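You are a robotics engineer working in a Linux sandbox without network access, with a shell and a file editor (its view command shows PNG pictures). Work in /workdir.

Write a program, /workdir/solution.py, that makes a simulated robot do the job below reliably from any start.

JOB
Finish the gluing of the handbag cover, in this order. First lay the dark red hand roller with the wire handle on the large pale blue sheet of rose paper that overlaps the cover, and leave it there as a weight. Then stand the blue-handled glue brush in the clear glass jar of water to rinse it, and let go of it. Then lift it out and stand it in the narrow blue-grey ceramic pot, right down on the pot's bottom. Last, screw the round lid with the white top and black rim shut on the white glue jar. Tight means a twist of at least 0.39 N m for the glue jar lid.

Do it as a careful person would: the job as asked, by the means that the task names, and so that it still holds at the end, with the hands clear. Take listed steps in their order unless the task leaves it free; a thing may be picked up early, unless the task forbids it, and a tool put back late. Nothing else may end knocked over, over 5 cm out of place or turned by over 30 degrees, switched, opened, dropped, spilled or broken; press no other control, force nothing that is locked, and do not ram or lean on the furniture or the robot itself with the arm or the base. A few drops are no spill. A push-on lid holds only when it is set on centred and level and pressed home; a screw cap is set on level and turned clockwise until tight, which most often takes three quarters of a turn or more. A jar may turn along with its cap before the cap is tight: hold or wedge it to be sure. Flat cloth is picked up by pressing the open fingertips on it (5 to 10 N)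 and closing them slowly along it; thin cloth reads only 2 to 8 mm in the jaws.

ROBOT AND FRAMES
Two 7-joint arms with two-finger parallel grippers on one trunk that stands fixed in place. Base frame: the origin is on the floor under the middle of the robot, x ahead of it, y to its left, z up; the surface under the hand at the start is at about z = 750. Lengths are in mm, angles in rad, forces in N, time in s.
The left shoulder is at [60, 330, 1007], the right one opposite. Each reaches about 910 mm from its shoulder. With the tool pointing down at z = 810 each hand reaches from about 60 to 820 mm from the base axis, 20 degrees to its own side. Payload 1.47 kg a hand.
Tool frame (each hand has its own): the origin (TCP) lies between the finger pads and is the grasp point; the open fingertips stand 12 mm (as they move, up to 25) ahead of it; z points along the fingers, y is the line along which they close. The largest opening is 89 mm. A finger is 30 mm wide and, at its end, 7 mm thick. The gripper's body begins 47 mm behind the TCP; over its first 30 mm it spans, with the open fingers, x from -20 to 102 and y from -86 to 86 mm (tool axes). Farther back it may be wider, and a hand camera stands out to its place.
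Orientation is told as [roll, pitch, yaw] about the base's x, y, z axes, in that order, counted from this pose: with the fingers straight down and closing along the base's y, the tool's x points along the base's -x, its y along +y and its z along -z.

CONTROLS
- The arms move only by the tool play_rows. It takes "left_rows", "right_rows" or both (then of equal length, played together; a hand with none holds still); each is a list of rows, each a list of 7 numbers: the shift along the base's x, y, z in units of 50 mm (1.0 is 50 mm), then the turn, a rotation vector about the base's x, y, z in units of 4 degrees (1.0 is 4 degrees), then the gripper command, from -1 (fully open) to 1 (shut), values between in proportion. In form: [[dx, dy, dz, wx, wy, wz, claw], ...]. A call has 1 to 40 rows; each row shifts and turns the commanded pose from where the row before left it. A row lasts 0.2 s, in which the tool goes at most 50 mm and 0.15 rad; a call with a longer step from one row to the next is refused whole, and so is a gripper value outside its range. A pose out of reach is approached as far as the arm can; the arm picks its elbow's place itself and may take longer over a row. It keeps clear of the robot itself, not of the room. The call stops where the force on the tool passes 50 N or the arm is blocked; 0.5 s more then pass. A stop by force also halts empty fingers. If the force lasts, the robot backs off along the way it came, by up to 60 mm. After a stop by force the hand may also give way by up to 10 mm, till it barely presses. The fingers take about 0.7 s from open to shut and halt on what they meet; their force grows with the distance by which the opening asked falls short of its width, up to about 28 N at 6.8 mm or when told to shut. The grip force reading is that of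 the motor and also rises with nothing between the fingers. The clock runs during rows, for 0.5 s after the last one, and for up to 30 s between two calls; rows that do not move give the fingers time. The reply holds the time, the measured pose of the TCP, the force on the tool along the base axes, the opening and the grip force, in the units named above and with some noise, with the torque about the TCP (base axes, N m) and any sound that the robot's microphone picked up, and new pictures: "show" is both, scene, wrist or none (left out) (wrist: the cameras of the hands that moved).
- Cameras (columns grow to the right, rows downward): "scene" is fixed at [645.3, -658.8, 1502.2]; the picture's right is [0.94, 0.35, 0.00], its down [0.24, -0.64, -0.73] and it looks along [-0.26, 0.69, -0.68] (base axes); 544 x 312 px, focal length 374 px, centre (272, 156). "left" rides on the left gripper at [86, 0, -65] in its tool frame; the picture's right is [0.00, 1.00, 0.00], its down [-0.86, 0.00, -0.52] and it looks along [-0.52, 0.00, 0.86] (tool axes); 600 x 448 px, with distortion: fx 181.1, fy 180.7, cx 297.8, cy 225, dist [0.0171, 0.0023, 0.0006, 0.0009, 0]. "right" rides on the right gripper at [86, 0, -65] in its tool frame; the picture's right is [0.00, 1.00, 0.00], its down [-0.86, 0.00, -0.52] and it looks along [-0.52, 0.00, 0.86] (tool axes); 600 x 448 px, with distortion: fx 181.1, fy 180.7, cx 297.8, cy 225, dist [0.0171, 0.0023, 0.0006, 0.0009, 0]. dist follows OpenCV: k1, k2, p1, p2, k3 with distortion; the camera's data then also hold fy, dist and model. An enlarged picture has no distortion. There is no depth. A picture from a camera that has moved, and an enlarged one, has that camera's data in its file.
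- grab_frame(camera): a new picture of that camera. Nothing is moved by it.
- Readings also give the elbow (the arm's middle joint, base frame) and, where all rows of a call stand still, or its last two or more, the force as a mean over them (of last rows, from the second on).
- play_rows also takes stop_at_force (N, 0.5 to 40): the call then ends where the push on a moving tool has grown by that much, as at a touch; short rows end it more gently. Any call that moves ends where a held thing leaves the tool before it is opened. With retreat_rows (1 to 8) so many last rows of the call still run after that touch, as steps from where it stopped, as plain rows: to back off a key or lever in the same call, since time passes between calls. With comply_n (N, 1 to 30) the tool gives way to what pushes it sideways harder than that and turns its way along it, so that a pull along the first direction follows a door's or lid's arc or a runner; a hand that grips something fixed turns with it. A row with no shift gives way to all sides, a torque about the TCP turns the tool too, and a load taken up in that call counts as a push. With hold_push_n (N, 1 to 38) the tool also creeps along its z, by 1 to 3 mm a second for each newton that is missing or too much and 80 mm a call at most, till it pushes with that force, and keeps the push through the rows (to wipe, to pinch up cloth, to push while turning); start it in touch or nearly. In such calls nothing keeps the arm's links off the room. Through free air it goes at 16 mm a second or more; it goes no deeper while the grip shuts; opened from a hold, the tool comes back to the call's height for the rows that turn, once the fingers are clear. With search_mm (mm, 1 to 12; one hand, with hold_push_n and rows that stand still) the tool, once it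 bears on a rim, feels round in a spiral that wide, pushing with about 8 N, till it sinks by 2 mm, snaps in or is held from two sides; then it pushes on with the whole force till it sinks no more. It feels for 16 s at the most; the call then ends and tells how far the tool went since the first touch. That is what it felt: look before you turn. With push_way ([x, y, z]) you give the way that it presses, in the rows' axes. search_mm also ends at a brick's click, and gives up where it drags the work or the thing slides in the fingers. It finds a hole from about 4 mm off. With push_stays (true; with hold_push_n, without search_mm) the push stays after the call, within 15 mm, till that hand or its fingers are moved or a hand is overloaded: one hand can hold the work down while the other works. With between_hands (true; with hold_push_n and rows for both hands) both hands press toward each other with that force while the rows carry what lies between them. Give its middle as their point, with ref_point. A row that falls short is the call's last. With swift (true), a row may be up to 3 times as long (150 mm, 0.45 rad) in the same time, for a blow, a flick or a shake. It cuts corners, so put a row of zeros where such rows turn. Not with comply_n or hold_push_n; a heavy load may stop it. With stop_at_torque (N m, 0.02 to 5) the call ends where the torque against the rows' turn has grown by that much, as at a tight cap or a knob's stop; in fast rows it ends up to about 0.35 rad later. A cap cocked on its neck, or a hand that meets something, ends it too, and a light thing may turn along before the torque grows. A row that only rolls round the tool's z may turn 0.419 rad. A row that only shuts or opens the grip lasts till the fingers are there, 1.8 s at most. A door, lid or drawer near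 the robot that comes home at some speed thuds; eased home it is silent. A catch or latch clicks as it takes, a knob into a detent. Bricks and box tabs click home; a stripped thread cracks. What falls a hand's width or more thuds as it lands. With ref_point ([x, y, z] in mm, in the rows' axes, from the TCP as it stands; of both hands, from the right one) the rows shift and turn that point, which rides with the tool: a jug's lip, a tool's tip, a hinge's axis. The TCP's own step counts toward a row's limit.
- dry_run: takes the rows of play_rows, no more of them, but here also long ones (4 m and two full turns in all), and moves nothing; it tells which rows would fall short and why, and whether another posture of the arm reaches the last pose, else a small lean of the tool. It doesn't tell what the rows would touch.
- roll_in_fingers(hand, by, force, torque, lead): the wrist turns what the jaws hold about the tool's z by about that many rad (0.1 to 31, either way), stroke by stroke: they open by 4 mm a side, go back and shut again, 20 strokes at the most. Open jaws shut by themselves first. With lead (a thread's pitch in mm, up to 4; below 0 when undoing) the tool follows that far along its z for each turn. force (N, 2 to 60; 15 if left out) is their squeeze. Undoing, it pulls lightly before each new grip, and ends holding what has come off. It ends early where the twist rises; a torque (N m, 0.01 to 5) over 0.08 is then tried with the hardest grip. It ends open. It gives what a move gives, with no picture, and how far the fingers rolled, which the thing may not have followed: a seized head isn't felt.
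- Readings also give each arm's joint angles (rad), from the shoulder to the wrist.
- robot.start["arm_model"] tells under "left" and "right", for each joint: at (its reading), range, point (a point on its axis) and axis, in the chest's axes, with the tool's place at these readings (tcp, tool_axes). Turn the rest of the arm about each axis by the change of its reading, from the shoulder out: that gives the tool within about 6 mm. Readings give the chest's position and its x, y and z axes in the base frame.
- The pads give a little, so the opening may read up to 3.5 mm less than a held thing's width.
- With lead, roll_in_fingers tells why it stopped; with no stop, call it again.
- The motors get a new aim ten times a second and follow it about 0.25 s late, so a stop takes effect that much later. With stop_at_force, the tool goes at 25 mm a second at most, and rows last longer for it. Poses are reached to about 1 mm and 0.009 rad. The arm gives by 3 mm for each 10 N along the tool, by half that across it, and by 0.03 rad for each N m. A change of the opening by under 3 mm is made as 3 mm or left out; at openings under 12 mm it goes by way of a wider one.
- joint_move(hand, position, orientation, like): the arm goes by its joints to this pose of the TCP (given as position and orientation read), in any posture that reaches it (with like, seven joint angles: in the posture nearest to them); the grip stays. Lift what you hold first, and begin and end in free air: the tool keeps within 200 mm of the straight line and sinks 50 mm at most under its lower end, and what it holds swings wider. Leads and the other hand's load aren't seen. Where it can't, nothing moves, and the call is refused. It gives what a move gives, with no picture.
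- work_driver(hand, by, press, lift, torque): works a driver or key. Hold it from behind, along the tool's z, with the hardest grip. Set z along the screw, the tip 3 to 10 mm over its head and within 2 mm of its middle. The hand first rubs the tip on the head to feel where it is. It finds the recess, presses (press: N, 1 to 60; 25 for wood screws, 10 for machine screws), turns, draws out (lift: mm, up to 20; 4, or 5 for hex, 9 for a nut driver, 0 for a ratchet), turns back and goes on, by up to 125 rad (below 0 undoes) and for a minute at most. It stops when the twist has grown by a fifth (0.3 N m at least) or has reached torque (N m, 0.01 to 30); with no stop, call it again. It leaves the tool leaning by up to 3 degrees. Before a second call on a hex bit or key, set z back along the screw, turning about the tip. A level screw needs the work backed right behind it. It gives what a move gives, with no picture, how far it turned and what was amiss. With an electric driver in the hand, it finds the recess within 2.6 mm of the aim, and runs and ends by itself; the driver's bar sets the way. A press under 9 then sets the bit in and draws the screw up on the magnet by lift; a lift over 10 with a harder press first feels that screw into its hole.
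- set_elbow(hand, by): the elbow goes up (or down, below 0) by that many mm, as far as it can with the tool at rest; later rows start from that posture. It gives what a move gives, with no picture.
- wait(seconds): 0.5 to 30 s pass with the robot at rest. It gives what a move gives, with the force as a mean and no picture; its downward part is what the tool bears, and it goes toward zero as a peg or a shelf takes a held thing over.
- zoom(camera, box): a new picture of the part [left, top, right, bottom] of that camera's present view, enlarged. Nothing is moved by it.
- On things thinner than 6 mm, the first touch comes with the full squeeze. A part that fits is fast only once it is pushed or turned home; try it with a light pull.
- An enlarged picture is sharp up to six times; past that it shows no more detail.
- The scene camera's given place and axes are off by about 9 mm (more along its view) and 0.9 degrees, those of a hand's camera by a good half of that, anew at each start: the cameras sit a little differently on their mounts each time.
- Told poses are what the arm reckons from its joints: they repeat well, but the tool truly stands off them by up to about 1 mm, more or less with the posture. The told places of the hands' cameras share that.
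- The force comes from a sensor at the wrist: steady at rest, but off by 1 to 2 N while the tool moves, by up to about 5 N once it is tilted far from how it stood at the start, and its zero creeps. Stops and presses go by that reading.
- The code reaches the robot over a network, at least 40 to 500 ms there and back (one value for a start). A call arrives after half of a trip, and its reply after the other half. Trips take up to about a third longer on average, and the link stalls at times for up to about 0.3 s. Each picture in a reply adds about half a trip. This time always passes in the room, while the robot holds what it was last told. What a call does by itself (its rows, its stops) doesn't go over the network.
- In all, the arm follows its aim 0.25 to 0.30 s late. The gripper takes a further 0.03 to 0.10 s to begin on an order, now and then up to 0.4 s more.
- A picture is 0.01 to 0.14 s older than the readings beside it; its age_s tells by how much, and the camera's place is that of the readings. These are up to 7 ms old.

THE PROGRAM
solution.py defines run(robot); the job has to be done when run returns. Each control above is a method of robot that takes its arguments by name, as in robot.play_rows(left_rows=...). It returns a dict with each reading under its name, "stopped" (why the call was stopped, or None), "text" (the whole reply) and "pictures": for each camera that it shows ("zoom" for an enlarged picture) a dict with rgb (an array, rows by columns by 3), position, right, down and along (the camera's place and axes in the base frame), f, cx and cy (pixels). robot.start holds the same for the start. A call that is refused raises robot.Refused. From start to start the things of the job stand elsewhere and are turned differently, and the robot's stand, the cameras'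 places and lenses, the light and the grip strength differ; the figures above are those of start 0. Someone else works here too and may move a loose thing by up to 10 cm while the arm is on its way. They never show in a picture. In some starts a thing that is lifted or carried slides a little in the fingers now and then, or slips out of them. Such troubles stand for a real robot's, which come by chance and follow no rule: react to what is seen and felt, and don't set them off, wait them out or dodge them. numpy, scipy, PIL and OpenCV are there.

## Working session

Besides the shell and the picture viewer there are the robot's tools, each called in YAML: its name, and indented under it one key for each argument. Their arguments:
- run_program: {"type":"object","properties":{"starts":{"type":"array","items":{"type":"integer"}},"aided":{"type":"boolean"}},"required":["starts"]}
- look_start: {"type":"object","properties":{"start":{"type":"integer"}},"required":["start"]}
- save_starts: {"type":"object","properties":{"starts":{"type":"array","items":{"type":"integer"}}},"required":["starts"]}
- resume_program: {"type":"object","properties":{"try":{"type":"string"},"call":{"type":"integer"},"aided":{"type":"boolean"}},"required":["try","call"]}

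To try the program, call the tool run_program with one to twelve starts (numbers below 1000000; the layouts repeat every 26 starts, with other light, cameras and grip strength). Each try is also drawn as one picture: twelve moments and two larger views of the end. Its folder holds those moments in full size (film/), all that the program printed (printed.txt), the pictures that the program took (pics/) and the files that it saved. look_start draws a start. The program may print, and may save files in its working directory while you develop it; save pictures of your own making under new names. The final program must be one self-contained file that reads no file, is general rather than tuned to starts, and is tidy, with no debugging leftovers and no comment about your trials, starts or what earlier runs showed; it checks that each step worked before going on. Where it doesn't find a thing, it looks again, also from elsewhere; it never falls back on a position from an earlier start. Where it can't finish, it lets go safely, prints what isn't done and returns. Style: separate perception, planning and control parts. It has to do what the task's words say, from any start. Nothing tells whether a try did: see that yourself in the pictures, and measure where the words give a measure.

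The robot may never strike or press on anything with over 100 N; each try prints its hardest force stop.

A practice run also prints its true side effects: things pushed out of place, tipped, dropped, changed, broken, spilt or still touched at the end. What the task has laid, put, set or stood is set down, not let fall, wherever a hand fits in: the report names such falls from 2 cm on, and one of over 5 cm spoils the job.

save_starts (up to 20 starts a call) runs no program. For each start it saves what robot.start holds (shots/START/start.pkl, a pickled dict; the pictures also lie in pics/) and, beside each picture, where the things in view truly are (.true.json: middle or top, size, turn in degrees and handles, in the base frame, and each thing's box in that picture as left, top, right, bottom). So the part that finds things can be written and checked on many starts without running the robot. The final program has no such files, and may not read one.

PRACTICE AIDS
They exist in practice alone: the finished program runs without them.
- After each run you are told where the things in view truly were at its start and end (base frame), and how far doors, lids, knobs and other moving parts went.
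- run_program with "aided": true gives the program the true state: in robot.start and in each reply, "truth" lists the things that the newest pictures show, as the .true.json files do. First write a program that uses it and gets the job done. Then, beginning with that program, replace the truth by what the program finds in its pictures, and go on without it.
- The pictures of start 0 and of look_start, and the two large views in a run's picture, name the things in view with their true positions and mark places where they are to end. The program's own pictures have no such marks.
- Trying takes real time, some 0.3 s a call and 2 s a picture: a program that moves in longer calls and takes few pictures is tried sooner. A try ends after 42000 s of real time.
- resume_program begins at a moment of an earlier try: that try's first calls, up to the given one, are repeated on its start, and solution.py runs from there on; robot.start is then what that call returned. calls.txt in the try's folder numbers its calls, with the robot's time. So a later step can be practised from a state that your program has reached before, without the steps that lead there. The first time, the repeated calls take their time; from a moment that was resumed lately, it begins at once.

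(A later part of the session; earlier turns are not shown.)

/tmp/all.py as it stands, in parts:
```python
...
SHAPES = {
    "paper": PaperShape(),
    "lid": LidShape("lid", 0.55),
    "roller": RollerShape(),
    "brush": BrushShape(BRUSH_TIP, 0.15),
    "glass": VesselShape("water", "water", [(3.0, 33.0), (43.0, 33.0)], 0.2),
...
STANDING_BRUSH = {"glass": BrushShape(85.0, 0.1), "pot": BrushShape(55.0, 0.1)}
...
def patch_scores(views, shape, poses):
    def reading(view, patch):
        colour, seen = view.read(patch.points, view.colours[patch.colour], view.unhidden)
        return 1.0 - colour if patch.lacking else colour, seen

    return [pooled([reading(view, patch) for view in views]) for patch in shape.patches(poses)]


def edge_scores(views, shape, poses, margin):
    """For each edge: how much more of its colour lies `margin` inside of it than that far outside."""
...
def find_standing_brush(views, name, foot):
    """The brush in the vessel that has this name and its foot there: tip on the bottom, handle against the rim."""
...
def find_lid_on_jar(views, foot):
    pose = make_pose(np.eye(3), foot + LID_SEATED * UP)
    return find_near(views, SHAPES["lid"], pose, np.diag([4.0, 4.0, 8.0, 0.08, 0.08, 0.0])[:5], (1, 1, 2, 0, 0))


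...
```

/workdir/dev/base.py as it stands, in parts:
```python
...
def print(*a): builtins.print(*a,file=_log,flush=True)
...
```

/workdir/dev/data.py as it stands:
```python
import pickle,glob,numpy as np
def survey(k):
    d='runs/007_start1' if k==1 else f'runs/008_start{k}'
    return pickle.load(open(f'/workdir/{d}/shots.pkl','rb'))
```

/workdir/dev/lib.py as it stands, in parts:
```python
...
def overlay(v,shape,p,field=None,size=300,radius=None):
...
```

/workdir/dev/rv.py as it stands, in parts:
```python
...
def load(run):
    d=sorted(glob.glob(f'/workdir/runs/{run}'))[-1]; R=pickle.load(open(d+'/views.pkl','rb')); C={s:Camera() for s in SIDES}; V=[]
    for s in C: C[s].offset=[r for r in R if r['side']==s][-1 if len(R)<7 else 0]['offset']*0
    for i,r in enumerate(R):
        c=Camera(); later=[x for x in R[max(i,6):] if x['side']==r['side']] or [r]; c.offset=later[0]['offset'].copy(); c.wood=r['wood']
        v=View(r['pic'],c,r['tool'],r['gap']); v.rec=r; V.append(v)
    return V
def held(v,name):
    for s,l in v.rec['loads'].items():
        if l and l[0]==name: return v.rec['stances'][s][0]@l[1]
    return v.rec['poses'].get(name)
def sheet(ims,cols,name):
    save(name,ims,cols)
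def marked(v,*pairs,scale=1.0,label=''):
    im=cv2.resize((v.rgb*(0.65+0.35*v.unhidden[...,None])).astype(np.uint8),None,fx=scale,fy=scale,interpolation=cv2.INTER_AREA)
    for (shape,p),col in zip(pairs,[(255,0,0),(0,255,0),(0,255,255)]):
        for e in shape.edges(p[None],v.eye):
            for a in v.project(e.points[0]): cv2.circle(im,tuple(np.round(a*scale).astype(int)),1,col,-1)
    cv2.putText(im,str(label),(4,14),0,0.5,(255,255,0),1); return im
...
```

```bash
cd /workdir; cat dev/lib.py | head -70; for k in 6 7 27; do echo == $k; grep -v stroke runs/011_start$k/log.txt | cut -c1-170 | head -48; done
```

```text
import glob,sys,pickle,time
sys.path.insert(0,'/workdir/dev')
src=''.join(open(f).read()+'\n\n' for f in sorted(glob.glob('/workdir/src/*.py')))
exec(compile(src,'/tmp/all.py','exec')); open('/tmp/all.py','w').write(src)
from data import survey
from viz import save
def views_of(k,mounts=None,n=6):
    C={s:Camera() for s in SIDES}
    if mounts is not None:
        for s in C: C[s].offset=np.array(mounts[s])
    return [View(x['pic'],C[x['side']],x['pose'],x['gap']) for x in survey(k)[:n]]
def truth_of(k):
    T={}
    for x in survey(k):
        for t in x['truth']:
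            if t['name']=='brush pot' and 'centre' not in t: continue
            T.setdefault(t['name'],t)
    return T
_truth_of=truth_of
def truth_of(k):
    """Truth with the things that were out of view filled in from another layout by the table's shift."""
    T=_truth_of(k)
    for j in range(13):
        U=_truth_of(j) if j!=k else T
        d=np.array(T['rose paper']['centre'])-U['rose paper']['centre']
        for n,t in U.items():
            if n not in T and 'centre' in t: T[n]=dict(t,centre=(np.array(t['centre'])+d).tolist())
    return T
import os
if not os.path.exists('/workdir/dev/truth.pkl'): pickle.dump({k:truth_of(k) for k in range(13)},open('/workdir/dev/truth.pkl','wb'))
TRUTH=pickle.load(open('/workdir/dev/truth.pkl','rb')); truth_of=TRUTH.get

def true_poses(k):
    T=truth_of(k); b=T['glue brush']['centre']; L=lambda n,p,a=0: SHAPES[n].laid(np.array(p[:2],float),a)
    return dict(paper=L('paper',np.mean(T['rose paper']['corners'],0),deg(9.7)),lid=L('lid',T['glue jar lid']['centre']),roller=L('roller',T['brayer roller']['centre'],deg(12.5)),
        brush=L('brush',[b[0],b[1]+7.5],deg(90)),glass=L('glass',T['rinsing jar']['centre']),pot=L('pot',T['brush pot']['centre']),jar=L('jar',T['glue jar']['centre']))
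def perr(n,p,t):
    a=turn_vector(p[:3,:3]@t[:3,:3].T)[2]; e=(p-t)[:2,3]
    return e if len(SHAPES[n].headings)==1 else np.r_[e,np.degrees(wrap(a*2)/2 if n=='paper' else a)]
np.set_printoptions(precision=1,suppress=True,linewidth=190)
def overlay(v,shape,p,field=None,size=300,radius=None):
    E=shape.edges(p[None],v.eye); uv=v.project(np.vstack([e.points[0] for e in E]))
    c=(uv.max(0)+uv.min(0))/2; r=radius or max(12,(uv.max(0)-uv.min(0)).max()*0.7); s=size/2/r
    A=np.array([[s,0,size/2-s*c[0]],[0,s,size/2-s*c[1]]],float)
    F=v.rgb if field is None else np.dstack([np.clip(v.colours[field]*255,0,255).astype(np.uint8)]*3)
    im=cv2.warpAffine((F*(0.6+0.4*v.unhidden[...,None])).astype(np.uint8),A,(size,size),flags=cv2.INTER_CUBIC)
    for e,col in zip(E,[(255,0,0),(0,255,0),(0,255,255),(255,0,255)]):
        for a,b in zip(v.project(e.points[0]),v.project(e.points[0]+3*e.outward[0])):
            a=tuple(np.round(a*s+A[:,2]).astype(int)); b=tuple(np.round(b*s+A[:,2]).astype(int)); cv2.circle(im,a,2,col,-1); cv2.line(im,a,b,col,1)
    return im
== 6
40 survey v 0 paper 1.9err[-1.6 -0.4 -1. ] glass 1.9err[-0.7  1.   0.5] pot 2.7err[-1.5 -1.8  0.5] jar 1.9err[-2.1 -0.4  0. ] roller 3.6err[-3.6 -0.7  0. ] brush 2.1err[-
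40 TAKE roller left [653.3 -37.4 779.7] az11/20.0 cost 1.2 call 16 (2s)
52  review roller v [6] moved 2.3 m5.68 err[-1.4 -0.1  0. ] 
54  review roller v [7] moved 1.1 m5.88 err[-0.4 -0.6  0. ] 
59  feel True off [-0.6 -0.5 -4.4] F [-0.3  0.6  0.1]
62  grasp roller gap 10.9 F [-0.3  0.3 -0.3] 27.6
62 CARRY roller [660.2 195.6 780.7] az9/20.1 top 841 cost 0.3 call 25
66  review paper v [8] moved 1.4 m0.85 err[-0.3 -0.  -1. ] 
71  feel True off [ 0.7  0.3 -4.5] F [-0.2  0.4  0.5]
77  review roller v [9] moved 1.2 m6.36 err[-1.9 -0.9 -0.4] 
80 TAKE brush right [ 367.6 -104.4  779.1] az90/15.0 cost 1.6 call 34 (9s)
96  review brush v [10] moved 0.4 m2.58 err[-2.2  0.4  0.3] [ 368.  -102.   759.7] az90/87.5
98  review brush v [11] moved 0.6 m3.54 err[-1.9  1.   0.3] [ 368.  -101.5  759.7] az90/87.5
102  feel True off [ 0.3  1.6 -3.5] F [1.4 0.1 0.3]
105  grasp brush gap 9.2 F [1.6 0.4 0. ] 27.6
105 CARRY brush [388.6 275.2 900.7] az20/55.5 top 1021 cost 1.4 call 43
114  held brush v [12, 14] m3.82 shift [-0.2  0.4  0.3] turn [-0.   1.1  0.1] err[-0.5 -1.  -0.5] > err[-1.3 -0.7 -0.3]
114  review glass v [12] moved None m0.00 err[-0.7  1.   0.5] 
114  review glass v [16] moved 129.9 m2.09 err[-130.5    4.6    0.5] 
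114 CARRY brush [255.9 282.7 900.4] az40/56.6 top 1044 cost 0.6 call 49
120  held brush v [17, 19] m3.97 shift [-0.1 -0.4 -0. ] turn [-0.  -0.1  0. ] err[-1.  -0.2 -0.9] > err[-0.6 -0.4 -0.8]
120  review glass v [17] moved None m0.00 err[-130.5    4.6    0.5] 
120  review glass v [21] moved 59.6 m1.65 err[-130.3   64.2    0.5] 
120 CARRY brush [252.  345.8 900.3] az60/56.5 top 1046 cost 1.0 call 55
125  held brush v [22, 24] m3.99 shift [-0.2  0.1 -0.6] turn [-0.  -0.3  0. ] err[-0.8 -0.5 -0.7] > err[-0.9 -0.6 -0.3]
125  review glass v [22] moved 144.5 m1.75 err[-169.8  203.2    0.5] 
125 SETBACK there is no free way to carry the brush call 59
176  feel False off [ 1.3 -7.   4.6] F [1.3 0.2 0.3]
214 survey v 25 paper 1.7err[-1.9 -0.5 -1. ] glass 2.1err[-0.7  0.1  0.5] pot 2.8err[-2.1 -0.7  0.5] jar 1.9err[-2.2 -0.1  0. ] roller 3.7err[-1.7 -0.4 -1. ] brush 2.0err
214 TAKE brush right [ 365.9 -110.9  779.1] az90/15.0 cost 1.6 call 83 (10s)
234  review brush v [31] moved 0.4 m2.34 err[-2.6  0.6  0.3] [ 366.2 -108.8  759.7] az90/87.5
236  review brush v [32] moved 0.2 m3.32 err[-2.4  0.4  0.3] [ 366.2 -109.   759.7] az90/87.5
240  feel True off [-0.3  0.1 -3.6] F [1.  0.2 0.9]
243  grasp brush gap 9.2 F [1.2 0.7 0.5] 27.8
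243 CARRY brush [388.7 274.3 900.4] az20/55.6 top 1020 cost 1.4 call 92
252  held brush v [33, 35] m3.78 shift [0.3 0.1 0.3] turn [-0.   0.7  0. ] err[-0.3  0.3 -0.8] > err[-1.   0.2 -1. ]
252  review glass v [33] moved None m0.00 err[-0.7  0.1  0.5] 
252  review glass v [37] moved 131.0 m2.19 err[-131.1  -12.2    0.5] 
252 CARRY brush [255.6 266.4 900.6] az40/56.3 top 1045 cost 0.6 call 98
258  held brush v [38, 40] m3.73 shift [0.3 0.2 0.1] turn [-0.   0.2  0.1] err[-0.8 -0.9 -0. ] > err[-1.3 -0.9 -0.2]
258  review glass v [38] moved 131.2 m1.73 err[-0.5  0.4  0.5] 
258 CARRY brush [388.9 274.4 900.8] az20/56.6 top 1046 cost 0.5 call 102
262  held brush v [41, 43] m3.97 shift [ 0.1 -0.4  0.5] turn [ 0.  -0.2 -0.2] err[-1.3  0.3 -0.4] > err[-0.5  0.  -0.8]
262  review glass v [41] moved None m0.00 err[-0.5  0.4  0.5] 
262  review glass v [45] moved 130.8 m2.23 err[-131.2    5.6    0.5] 
262 CARRY brush [255.1 284.3 901.2] az40/56.4 top 1046 cost 0.7 call 108
268  held brush v [46, 48] m3.78 shift [-0.6  0.3 -0.5] turn [-0.   0.1  0.1] err[-0.2 -0.7 -0.6] > err[-0.6 -0.5  0.2]
268  review glass v [46] moved 130.8 m1.68 err[-0.5  0.9  0.5] 
== 7
38 survey v 0 paper 1.7err[ 0.7 -0.5 -1. ] glass 3.6err[1.5 0.6 0.5] pot 2.3err[-1.  -0.8  0.5] jar 2.3err[0.1 0.3 0. ] roller 3.4err[-1.   0.5  0. ] brush 2.0err[ 0.3 -1
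38 TAKE roller left [606.  -36.2 779.7] az11/20.0 cost 1.1 call 16 (2s)
51  review roller v [6] moved 1.1 m4.66 err[0.1 0.6 0. ] 
53  review roller v [7] moved 0.2 m5.25 err[0.2 0.7 0. ] 
57  feel True off [-0.1 -0.7 -4.1] F [0.  0.1 0.4]
60  grasp roller gap 10.8 F [0.1 0.1 0.6] 28.1
60 CARRY roller [613.2 195.5 781.1] az9/19.8 top 841 cost 0.4 call 25
63  review paper v [8] moved 1.6 m1.25 err[ 0.3  1.1 -1. ] 
68  feel True off [-0.3  0.3 -4.4] F [0.1 0.1 1. ]
74  review roller v [9] moved 0.7 m5.24 err[ 0.9  0.5 -0.3] 
76 TAKE brush right [ 319.7 -105.7  779.1] az89/15.0 cost 1.7 call 34 (16s)
91  review brush v [10] moved 0.7 m3.30 err[-0.5 -0.5  0.3] [ 319.2 -103.   759.7] az90/87.5
92  review brush v [11] moved 0.1 m3.09 err[-0.3 -0.4  0.3] [ 319.2 -102.9  759.7] az89/87.5
96  feel True off [ 0.9  0.9 -3.6] F [ 0.5  0.5 -0.2]
99  grasp brush gap 9.2 F [ 0.1  0.2 -0.5] 27.9
99 CARRY brush [343.6 149.7 900.5] az20/55.9 top 1021 cost 1.4 call 43
108  held brush v [12, 14] m3.77 shift [-1.   0.1  3.9] turn [ 0.   1.9 -0.1] err[-1.2 -0.9  0.8] > err[ 0.7 -0.2 -0.1]
108  review glass v [12] moved None m0.00 err[1.5 0.6 0.5] 
108  review glass v [16] moved 2.7 m3.33 err[ 1.5 -2.2  0.5] 
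116  feel True off [ 0.3  0.7 -3.1] F [-0.1 -0.1  0. ]
120  review glass v [17, 19] moved 130.4 m2.45 err[-127.8  -18.6    0.5] 
120  review brush v [17, 19] moved None m0.00 err[-128.8  -17.2    7.6] [231.3 137.3 892.7] az-160/16.9
120  review glass v [21] moved 3.1 m1.79 err[-127.9  -21.6    0.5] 
120  review brush v [21] moved None m0.00 err[-128.9  -20.3    7.6] [231.2 134.2 892.7] az-160/16.9
120 SETBACK the brush is not where it was call 59
157 survey v 22 paper 1.5err[ 0.4 -0.5 -1. ] glass 2.1err[ 0.8 -0.7  0.5] pot 2.2err[-0.4 -0.5  0.5] jar 2.2err[-0.   0.1  0. ] roller 4.3err[-0.2  0.4 -1. ] brush 1.9err
157 TAKE brush right [367.9 157.5 891. ] az20/13.8 cost 1.5 call 76 (1s)
172  review glass v [28, 30] moved 129.4 m2.56 err[-128.2  -10.9    0.5] 
172  review brush v [28, 30] moved None m0.06 err[-130.5  -10.4   -0.1] [241.7 148.3 879.3] az-160/31.2
172  review glass v [32] moved 3.0 m1.78 err[-128.5   -8.     0.5] 
172  review brush v [32] moved None m0.02 err[-130.8   -7.5   -0.1] [241.3 151.2 879.3] az-160/31.2
172 SETBACK the brush is not where it was call 84
208 survey v 33 paper 1.6err[ 0.5 -0.7 -1. ] glass 1.7err[0.9 0.4 0.5] pot 2.1err[-0.6 -0.9  0.5] jar 2.3err[-0.   0.3  0. ] roller 4.4err[-0.1  0.5 -1. ] lid 1.7err[-1.1
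208 SETBACK the brush is not to be seen call 102
243 survey v 39 paper 1.5err[ 0.4 -0.8 -1. ] glass 1.7err[ 0.9 -0.1  0.5] pot 2.3err[-0.9 -0.7  0.5] jar 2.3err[0.1 0.4 0. ] roller 4.6err[-0.2  0.1 -1. ] brush 1.9err[-2
243 TAKE brush right [368.5 156.9 891.1] az19/12.7 cost 1.5 call 118 (2s)
258  review glass v [45, 47] moved 129.2 m2.49 err[-127.3  -16.4    0.5] 
258  review brush v [45, 47] moved None m0.06 err[-130.1  -17.5    0.5] [242.8 141.4 879.4] az-160/32.3
258  review glass v [49] moved 5.3 m1.53 err[-127.3  -11.1    0.5] 
258  review brush v [49] moved None m0.01 err[-130.1  -12.2    0.5] [242.8 146.7 879.4] az-160/32.3
258 SETBACK the brush is not where it was call 126
295 survey v 50 paper 1.6err[ 0.6 -0.5 -1. ] glass 2.2err[ 0.7 -0.6  0.5] pot 2.2err[ 0.1 -0.4  0.5] jar 2.3err[-0.  0.  0.] roller 4.3err[ 0.3 -0.6 -1. ] brush 2.1err[-1
295 TAKE brush right [367.9 157.7 890.5] az19/13.7 cost 1.5 call 144 (2s)
309  review glass v [56, 58] moved 130.9 m2.80 err[-128.1  -23.4    0.5] 
309  review brush v [56, 58] moved None m0.12 err[-130.5  -22.7   -0.5] [241.7 135.9 878.9] az-161/31.3
309  review glass v [60] moved 3.5 m1.30 err[-128.2  -26.9    0.5] 
309  review brush v [60] moved None m0.03 err[-130.5  -26.2   -0.5] [241.7 132.4 878.9] az-161/31.3
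309 SETBACK the brush is not where it was call 152
== 27
39 survey v 0 paper 1.8err[ 0.  -1.5 -1. ] glass 3.2err[ 1.1 -0.5  0.5] pot 2.3err[ 0.1 -0.1  0.5] jar 2.0err[ 0.6 -0.6  0. ] roller 3.2err[-1.9 -1.4  0. ] brush 2.1err[ 
39 TAKE roller left [605.  -87.8 779.7] az11/20.0 cost 1.2 call 16 (1s)
54  review roller v [6] moved 1.8 m5.35 err[-0.2 -0.8  0. ] 
55  review roller v [7] moved 0.7 m5.79 err[ 0.4 -1.3  0. ] 
59  feel True off [-0.9 -0.6 -3.5] F [-0.1  0.1  0.1]
63  grasp roller gap 10.9 F [-0.2  0.5  0. ] 19.7
63 CARRY roller [613.2 145.  780.8] az9/20.1 top 841 cost 0.3 call 25
67  review paper v [8] moved 1.3 m1.01 err[ 0.9 -0.5 -1. ] 
73  feel True off [ 0.8 -0.1 -4.3] F [0.4 0.  0.4]
78  review roller v [9] moved 2.3 m5.70 err[ 1.5 -1.  -0.2] 
80 TAKE brush left [ 320.4 -150.6  779.1] az-91/15.0 cost 3.6 call 34 (9s)
96  review brush v [10] moved 3.1 m3.65 err[ 1.1 -3.4  0.3] [ 320.4 -155.8  759.7] az89/87.5
98  review brush v [11] moved 12.9 m2.80 err[  0.4 -16.3   0.3] [ 320.4 -168.7  759.7] az90/87.5
104 TAKE brush right [ 316.6 -168.8  777.9] az0/12.0 cost 4.8 call 42 (16s)
120  review brush v [12] moved 15.3 m2.32 err[ 1.9 -1.1  0.3] [ 320.6 -153.5  759.7] az89/87.5
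126 TAKE brush left [ 320.6 -151.3  779.1] az-91/15.0 cost 3.6 call 48 (9s)
141  review brush v [13] moved 2.3 m3.38 err[ 1.3 -3.3  0.3] [ 320.4 -155.8  759.7] az89/87.5
142  review brush v [14] moved 12.9 m3.00 err[  0.4 -16.2   0.3] [ 320.4 -168.7  759.7] az90/87.5
148 SETBACK the brush does not stay in one place call 56
180 survey v 15 paper 1.7err[ 0.  -1.5 -1. ] glass 3.0err[ 1.1 -0.9  0.5] pot 2.3err[-0.1 -0.5  0.5] jar 1.9err[ 0.4 -0.7  0. ] roller 3.9err[-0.5 -1.  -1. ] brush 2.2err
180 TAKE brush left [ 320.5 -151.2  779.1] az-90/15.0 cost 3.6 call 72 (9s)
200  review brush v [21] moved 1.8 m3.45 err[ 1.2 -2.8  0.3] [ 320.3 -155.2  759.7] az89/87.5
201  review brush v [22] moved 12.9 m2.98 err[  0.3 -15.7   0.3] [ 320.3 -168.2  759.7] az90/87.5
207 TAKE brush right [ 316.4 -168.2  777.9] az0/12.0 cost 4.8 call 80 (9s)
223  review brush v [23] moved 0.0 m1.96 err[  0.3 -15.7   0.3] [ 320.3 -168.2  759.7] az90/87.5
225  review brush v [24] moved 13.3 m4.09 err[ 0.3 -2.4  0.3] [ 320.  -154.9  759.7] az90/87.5
231 TAKE brush left [ 320.1 -152.7  779.1] az-90/15.0 cost 3.6 call 88 (9s)
246  review brush v [25] moved 0.7 m3.48 err[ 0.9 -3.1  0.3] [ 320.3 -155.5  759.7] az89/87.5
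248  review brush v [26] moved 12.9 m2.67 err[  0.3 -16.    0.3] [ 320.3 -168.4  759.7] az90/87.5
254 SETBACK the brush does not stay in one place call 96
286 survey v 27 paper 1.5err[ 0.8 -1.3 -1. ] glass 2.5err[ 0.7 -0.1  0.5] pot 2.3err[ 0.1 -0.5  0.5] jar 2.0err[ 0.7 -0.6  0. ] roller 3.6err[ 0.2 -0.3 -1. ] brush 2.2err
286 TAKE brush left [ 320.1 -150.9  779.1] az-91/15.0 cost 3.6 call 112 (9s)
307  review brush v [33] moved 1.9 m3.66 err[ 1.1 -2.6  0.3] [ 320.4 -155.   759.7] az89/87.5
308  review brush v [34] moved 0.4 m1.99 err[ 1.1 -3.   0.3] [ 320.6 -155.4  759.7] az89/87.5
312  feel True off [ 0.7 -0.3 -3.5] F [0.3 0.2 0.4]
315  grasp brush gap 8.7 F [ 0.2 -0.2 -0.3] 20.3
315 CARRY brush [281.3  51.4 895.9] az-100/85.7 top 1016 cost 1.6 call 121
322  held brush v [35, 37] m3.18 shift [ 1.9 -0.3 -0.6] turn [-0.   0.2 -0.2] err[ 1.  -0.7  3. ] > err[0.6 0.3 1.2]
322  review glass v [35] moved None m0.00 err[ 0.7 -0.1  0.5] 
322  review glass v [39] moved 3.9 m2.27 err[1.9 3.6 0.5] 
331  feel True off [ 0.3  0.6 -2.2] F [ 0.4  0.5 -1.4]
336  review glass v [40, 42] moved 98.7 m1.45 err[-82.1 -48.3   0.5] 
336  review brush v [40, 42] moved None m0.01 err[-81.9 -47.    8.4] [195.4 -14.9 893.5] az80/17.0
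336  review glass v [44] moved 15.3 m1.46 err[-82.2 -63.6   0.5] 
336  review brush v [44] moved None m0.00 err[-82.  -62.3   8.4] [195.3 -30.3 893.5] az80/17.0
336 SETBACK the brush is not where it was call 137
372 survey v 45 paper 1.6err[ 0.1 -1.8 -1. ] glass 2.3err[ 0.8 -0.6  0.5] pot 2.2err[-0.1 -0.1  0.5] jar 2.0err[ 0.5 -0.7  0. ] roller 3.7err[-0.3 -1.5 -1. ] brush 2.7err
372 TAKE brush left [276.7  23.3 888.7] az-100/13.8 cost 1.0 call 154 (1s)
```

```bash
cd /workdir/dev; python rv.py 011_start6 0:glass 3:glass 15:glass 16:glass 21:glass 22:glass
```

```text
Traceback (most recent call last):
  File "/workdir/dev/rv.py", line 25, in <module>
    ims.append(cv2.resize(marked(v,*[(SHAPES[n],held(v,n)) for n in names],label=i),(480,360),interpolation=cv2.INTER_AREA))
                          ~~~~~~^^^^^^^^^^^^^^^^^^^^^^^^^^^^^^^^^^^^^^^^^^^^^^^^^^^
  File "/workdir/dev/rv.py", line 18, in marked
    for e in shape.edges(p[None],v.eye):
                         ~^^^^^^
TypeError: 'NoneType' object is not subscriptable
```

View /workdir/v/rv.png

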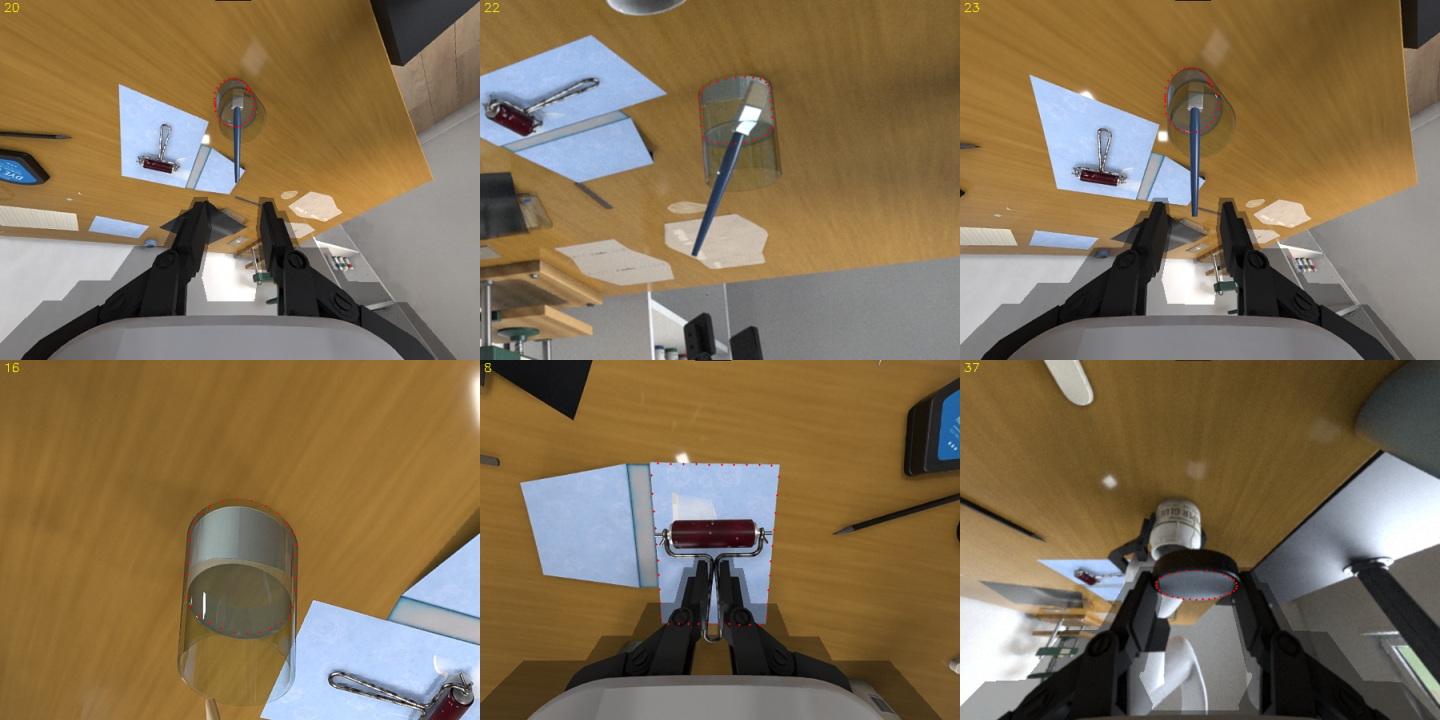

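```bash
cd /workdir/dev; cat > t_ph.py <<'E'
from rv import *
ims=[]
for run,idx in (('011_start6',[12,16,22]),('011_start7',[17,19]),('011_start27',[40])):
    V=load(run)
    for i in idx:
        v=V[i]; nxt=[x for x in V[i+1:] if x.rec['call']>v.rec['call']+3][0]
        ims.append(cv2.resize(marked(v,(SHAPES['glass'],held(v,'glass')),(SHAPES['glass'],held(nxt,'glass')),label=f'{run} {i}'),(480,360),interpolation=cv2.INTER_AREA))
sheet(ims,3,'rv')
E
python t_ph.py
```

```text
(no output)
```

View /workdir/v/rv.png

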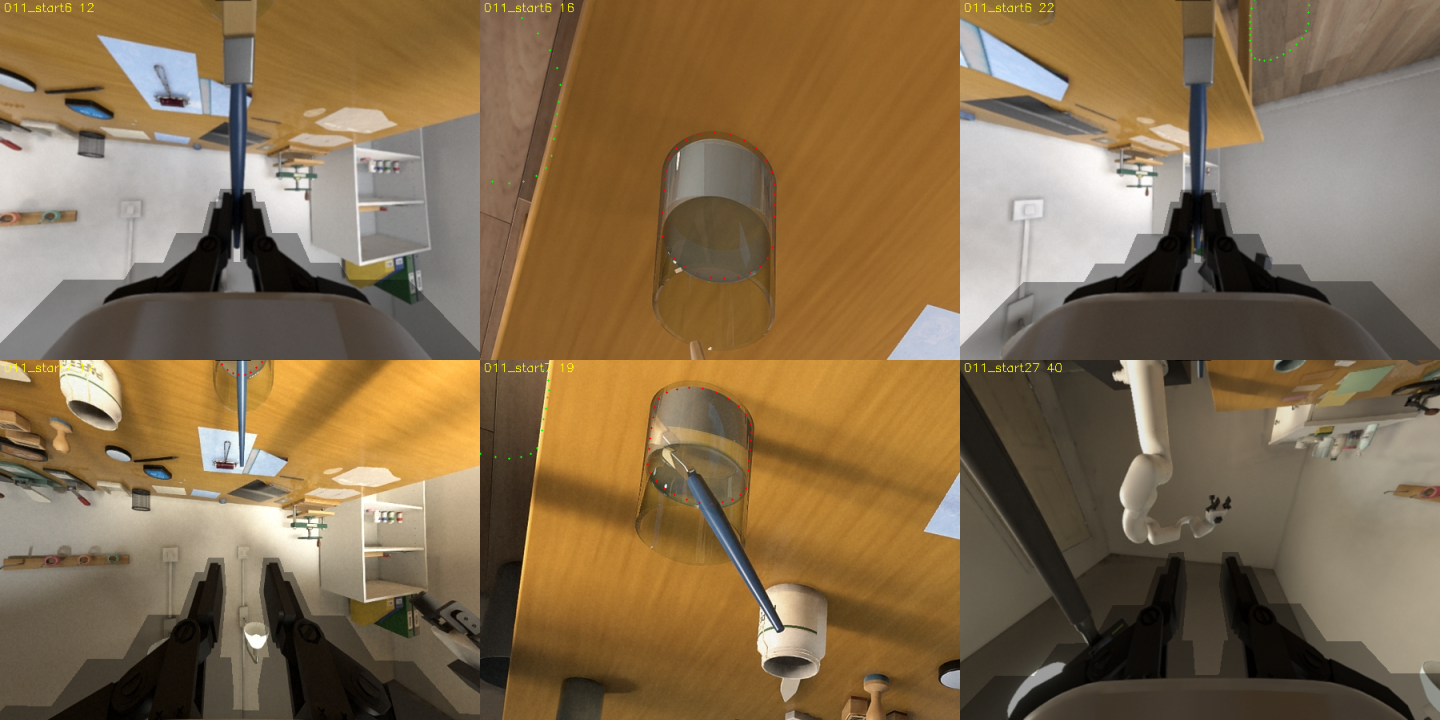

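```bash
cd /workdir/dev; cat > t_ph.py <<'E'
from rv import *
ims=[]
def add(v,shape,p,field,label):
    for f in (None,field):
        im=overlay(v,shape,p,f,size=300); cv2.putText(im,label,(4,14),0,0.5,(255,255,0),1); ims.append(im)
    print(label,[round(float(x[0]),2) for x in patch_scores([v],shape,p[None])+edge_scores([v],shape,p[None],3.0)])
V=load('011_start6'); add(V[16],SHAPES['glass'],held(V[16],'glass'),'water','6/16')
V=load('011_start7'); add(V[19],SHAPES['glass'],held(V[19],'glass'),'water','7/19')
V=load('011_start27')
for i in (11,12,24): add(V[i],SHAPES['brush'],held(V[i+1],'brush'),'handle',f'27/{i}')
add(V[11],SHAPES['brush'],held(V[11],'brush'),'grey',f'27/11b')
sheet(ims,4,'rv')
E
python t_ph.py; cd ..; for k in 8 10 11; do echo == $k; grep -E "lid|survey" runs/011_start$k/log.txt | cut -c1-130 | head -22; done
```

```text
6/16 [0.8, 0.67, 0.46]
7/19 [0.58, 0.87, 0.37]
27/11 [1.0, 0.75, 0.69, 0.81]
27/12 [1.0, 0.75, 0.81, 0.57]
27/24 [1.0, 0.75, 0.82, 1.0]
27/11b [1.0, 0.75, 0.9, 0.44]
== 8
38 survey v 0 paper 1.9err[ 1.2 -0.  -1. ] glass 3.9err[0.5 1.5 0.5] pot 2.5err[-0.7  0.2  0.5] jar 2.1err[-0.9 -1.8  0. ] roller 
195 TAKE lid right [ 709.8 -163.9  775.9] az72/22.0 cost 3.6 call 93 (3s)
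205  review lid v [35] moved 2.3 m0.97 err[-0.3 -2.5  0.2] 
207  review lid v [36] moved None m0.05 err[-0.3 -2.5  0.2] 
207  review lid v [37] moved None m0.00 err[-0.3 -2.5  0.2] 
207 SETBACK the lid is not where it was call 100
258 survey v 38 paper 1.6err[ 1.   0.1 -1. ] glass 3.9err[0.3 0.7 0.5] pot 2.3err[-0.7  0.4  0.5] jar 2.3err[-0.8 -1.5  0. ] rolle
280 TAKE lid right [ 709.8 -163.6  775.9] az12/22.0 cost 3.2 call 130 (5s)
290  review lid v [47] moved 1.8 m1.82 err[-1.4 -1.3  0.2] 
292  review lid v [48] moved 0.5 m1.82 err[-1.7 -1.6  0.2] 
299  grasp lid gap 61.1 F [0.  0.6 0.2] 28.1
299 CARRY lid [ 401.8 -369.8  862.8] az144/22.0 top 916 cost 2.6 call 139
307  held lid v [49, 50] m2.67 shift [-0.9 -0.2  0.9] turn [ 0.   0.1 -0. ] err[ 0.1 -0.9 -0.3] > err[-0.7 -0.  -0.9]
472 survey v 51 paper 1.6err[ 0.9  0.6 -1. ] glass 3.5err[-0.5  2.6  0.5] pot 2.5err[-0.3  0.8  0.5] jar 1.7err[ 0.  -1.8  0. ] ro
== 10
41 survey v 0 paper 1.9err[-1.   0.4 -1. ] glass 3.8err[-0.6 -1.   0.5] pot 2.3err[ 1.7 -3.4  0.5] jar 2.1err[ 1.  -2.7  0. ] roll
199 TAKE lid right [ 710.3 -112.4  775.9] az72/22.0 cost 3.8 call 93 (4s)
209  review lid v [35] moved 5.1 m0.90 err[ 0.7 -3.7  0.2] 
210  review lid v [36] moved None m0.11 err[ 0.7 -3.7  0.2] 
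210  review lid v [37] moved None m0.19 err[ 0.7 -3.7  0.2] 
210 SETBACK the lid is not where it was call 100
257 survey v 38 paper 1.7err[-1.6  1.  -1. ] glass 3.9err[-0.7 -1.   0.5] pot 2.1err[ 1.9 -3.5  0.5] jar 1.9err[ 1.8 -2.6  0. ] ro
278 TAKE lid right [ 711.1 -112.1  775.9] az0/22.0 cost 3.6 call 130 (5s)
293  review lid v [47] moved 5.1 m1.82 err[-2.2 -2.2  0.2] 
294  review lid v [48] moved 0.4 m1.82 err[-2.5 -1.9  0.2] 
302  grasp lid gap 61.4 F [-0.3 -0.1  0.1] 28.2
302 CARRY lid [ 397.6 -259.1  862. ] az160/22.1 top 897 cost 2.9 call 139
313  held lid v [49, 50] m2.95 shift [-2.1 -0.7  3.5] turn [ 0.  -0.8 -0. ] err[ 3.  -1.6  1. ] > err[ 0.2  0.1 -1.5]
456 survey v 51 paper 1.6err[-2.2  0.6 -1. ] glass 3.7err[-0.8 -0.7  0.5] pot 1.8err[ 0.8 -3.4  0.5] jar 1.9err[ 1.8 -2.2  0. ] ro
== 11
36 survey v 0 paper 1.9err[-1.4  0.2 -1. ] glass 3.7err[-1.5 -0.3  0.5] pot 2.7err[-0.8 -0.4  0.5] jar 1.9err[-0.  -1.7  0. ] roll
182 TAKE lid right [ 659.4 -161.8  775.9] az72/22.0 cost 2.9 call 98 (2s)
189  review lid v [37] moved 3.0 m0.81 err[ 1.1 -0.5  0.2] 
190  review lid v [38] moved None m0.58 err[ 1.1 -0.5  0.2] 
190  review lid v [40] moved 7.2 m1.82 err[-6.   0.1  0.2] 
196  grasp lid gap 61.5 F [-0.4  0.5 -0.1] 28.1
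196 CARRY lid [ 284.3 -211.6  863.2] az160/22.1 top 898 cost 2.2 call 109
203  held lid v [41, 42] m3.08 shift [-1.1  1.2  0.7] turn [-0.  -0.1 -0. ] err[ 2.  -1.  -0.2] > err[ 0.4 -1.7 -0.4]
342 survey v 43 paper 1.6err[-1.1 -0.2 -1. ] glass 2.8err[-0.7 -0.1  0.5] pot 2.3err[-1.2  0.3  0.5] jar 1.6err[-0.5 -0.6  0. ] ro
342 SETBACK the lid is not to be seen on the jar call 191
374 survey v 49 paper 1.6err[-1.1 -0.1 -1. ] glass 3.7err[-0.8  0.3  0.5] pot 2.5err[-0.9 -0.1  0.5] jar 1.5err[-0.1 -0.5  0. ] ro
404 survey v 55 paper 1.6err[-1.4 -0.1 -1. ] glass 3.7err[-1.1 -0.   0.5] pot 2.5err[-1.3  0.1  0.5] jar 1.5err[-0.3  0.1  0. ] ro
404 SETBACK the lid is not to be seen on the jar call 221
436 survey v 61 paper 1.7err[-1.2 -0.3 -1. ] glass 2.7err[-0.9 -0.1  0.5] pot 2.4err[-1.5  0.1  0.5] jar 1.6err[-0.9 -0.8  0. ] ro
466 survey v 67 paper 1.6err[-1.2 -0.  -1. ] glass 3.6err[-0.8  0.4  0.5] pot 2.6err[-1.3 -0.   0.5] jar 1.5err[-0.7 -0.4  0. ] ro
466 SETBACK the lid is not to be seen on the jar call 251
499 survey v 73 paper 1.6err[-1.4 -0.1 -1. ] glass 3.6err[-0.9  0.   0.5] pot 2.5err[-1.4  0.1  0.5] jar 1.5err[-0.4 -0.   0. ] ro
529 survey v 79 paper 1.6err[-1.1 -0.2 -1. ] glass 2.7err[-1.1  0.   0.5] pot 2.4err[-1.3 -0.2  0.5] jar 1.6err[-0.8 -1.3  0. ] ro
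529 SETBACK the lid is not to be seen on the jar call 281
562 survey v 85 paper 1.6err[-1.3  0.2 -1. ] glass 3.7err[-1.   0.2  0.5] pot 2.5err[-1.2 -0.2  0.5] jar 1.5err[-0.4 -0.7  0. ] ro
593 survey v 91 paper 1.6err[-1.2  0.  -1. ] glass 3.7err[-0.9  0.1  0.5] pot 2.5err[-1.3  0.1  0.5] jar 1.5err[-0.3  0.   0. ] ro
593 SETBACK the lid is not to be seen on the jar call 311
```

View /workdir/v/rv.png

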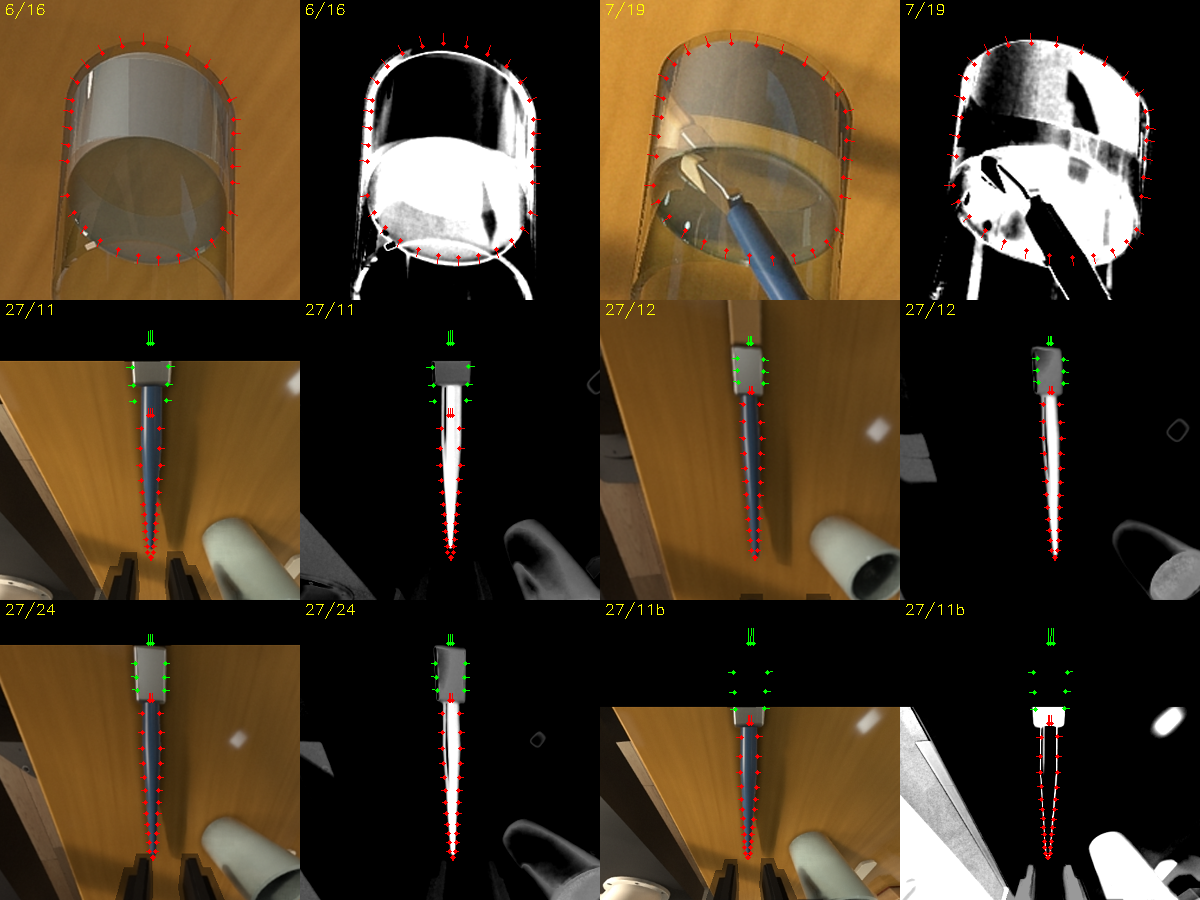

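```bash
cd /workdir/dev; cat > t_ph.py <<'E'
from rv import *
ims=[]
def add(v,shape,p,field,label,radius=None):
    for f in (None,field):
        im=overlay(v,shape,p,f,size=230,radius=radius); cv2.putText(im,label,(4,14),0,0.5,(255,255,0),1); ims.append(im)
    print(label,[round(float(x[0]),2) for x in patch_scores([v],shape,p[None])+edge_scores([v],shape,p[None],3.0)], v.camera.wood)
V=load('011_start8')
for i in (35,36): add(V[i],SHAPES['lid'],held(V[i],'lid'),'lid',f'8/{i}')
V=load('011_start10')
for i in (36,): add(V[i],SHAPES['lid'],held(V[i],'lid'),'lid',f'10/{i}')
V=load('011_start11')
for i in range(43,49): add(V[i],SHAPES['lid'],held(V[43],'lid'),'lid',f'11/{i}',40)
for a in (43,49,55): print(find_lid_on_jar(V[a:a+6],held(V[43],'jar')[:3,3]).merit)
V=load('011_start7')
for i in range(33,39): add(V[i],STANDING_BRUSH['glass'],held(V[28],'brush'),'handle',f'7/{i}',60)
for a in (22,33,39,50,61): print(a,find_standing_brush(V[a:a+6],'glass',held(V[28],'glass')[:3,3]).merit)
sheet(ims,6,'rv')
E
python t_ph.py
```

```text
8/35 [0.78, 1.0, 0.64] [108.2  81.2  41.5]
8/36 [0.14, 1.0, 0.2] [123.4  93.9  49.8]
10/36 [0.25, 1.0, 0.26] [141.8 103.8  55.7]
11/43 [0.79, 1.0, 0.69] [138.9 102.4  47.5]
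11/44 [0.0, 0.0, 0.0] [156.  114.1  53.2]
11/45 [0.0, 0.0, 0.0] [133.9  98.5  45.8]
11/46 [0.86, 1.0, 0.76] [141.1 108.2  54.4]
11/47 [0.88, 1.0, 0.81] [125.9  96.7  47.9]
11/48 [0.97, 0.54, 0.48] [146.4 111.7  54.6]
0.9392153
0.8432846
0.6773692
7/33 [0.91, 0.76] [150.1 107.2  50.3]
7/34 [0.21, 0.05] [167.  121.7  55.9]
7/35 [0.05, 0.0] [144.8 103.3  48.6]
7/36 [0.66, 0.0] [172.1 122.9  56.4]
7/37 [0.64, 0.0] [159.  115.5  52.7]
7/38 [0.23, 0.0] [160.5 117.   51.9]
22 1.9888877
33 0.8638726
39 1.8177098
50 2.0381553
61 0.89915603
```

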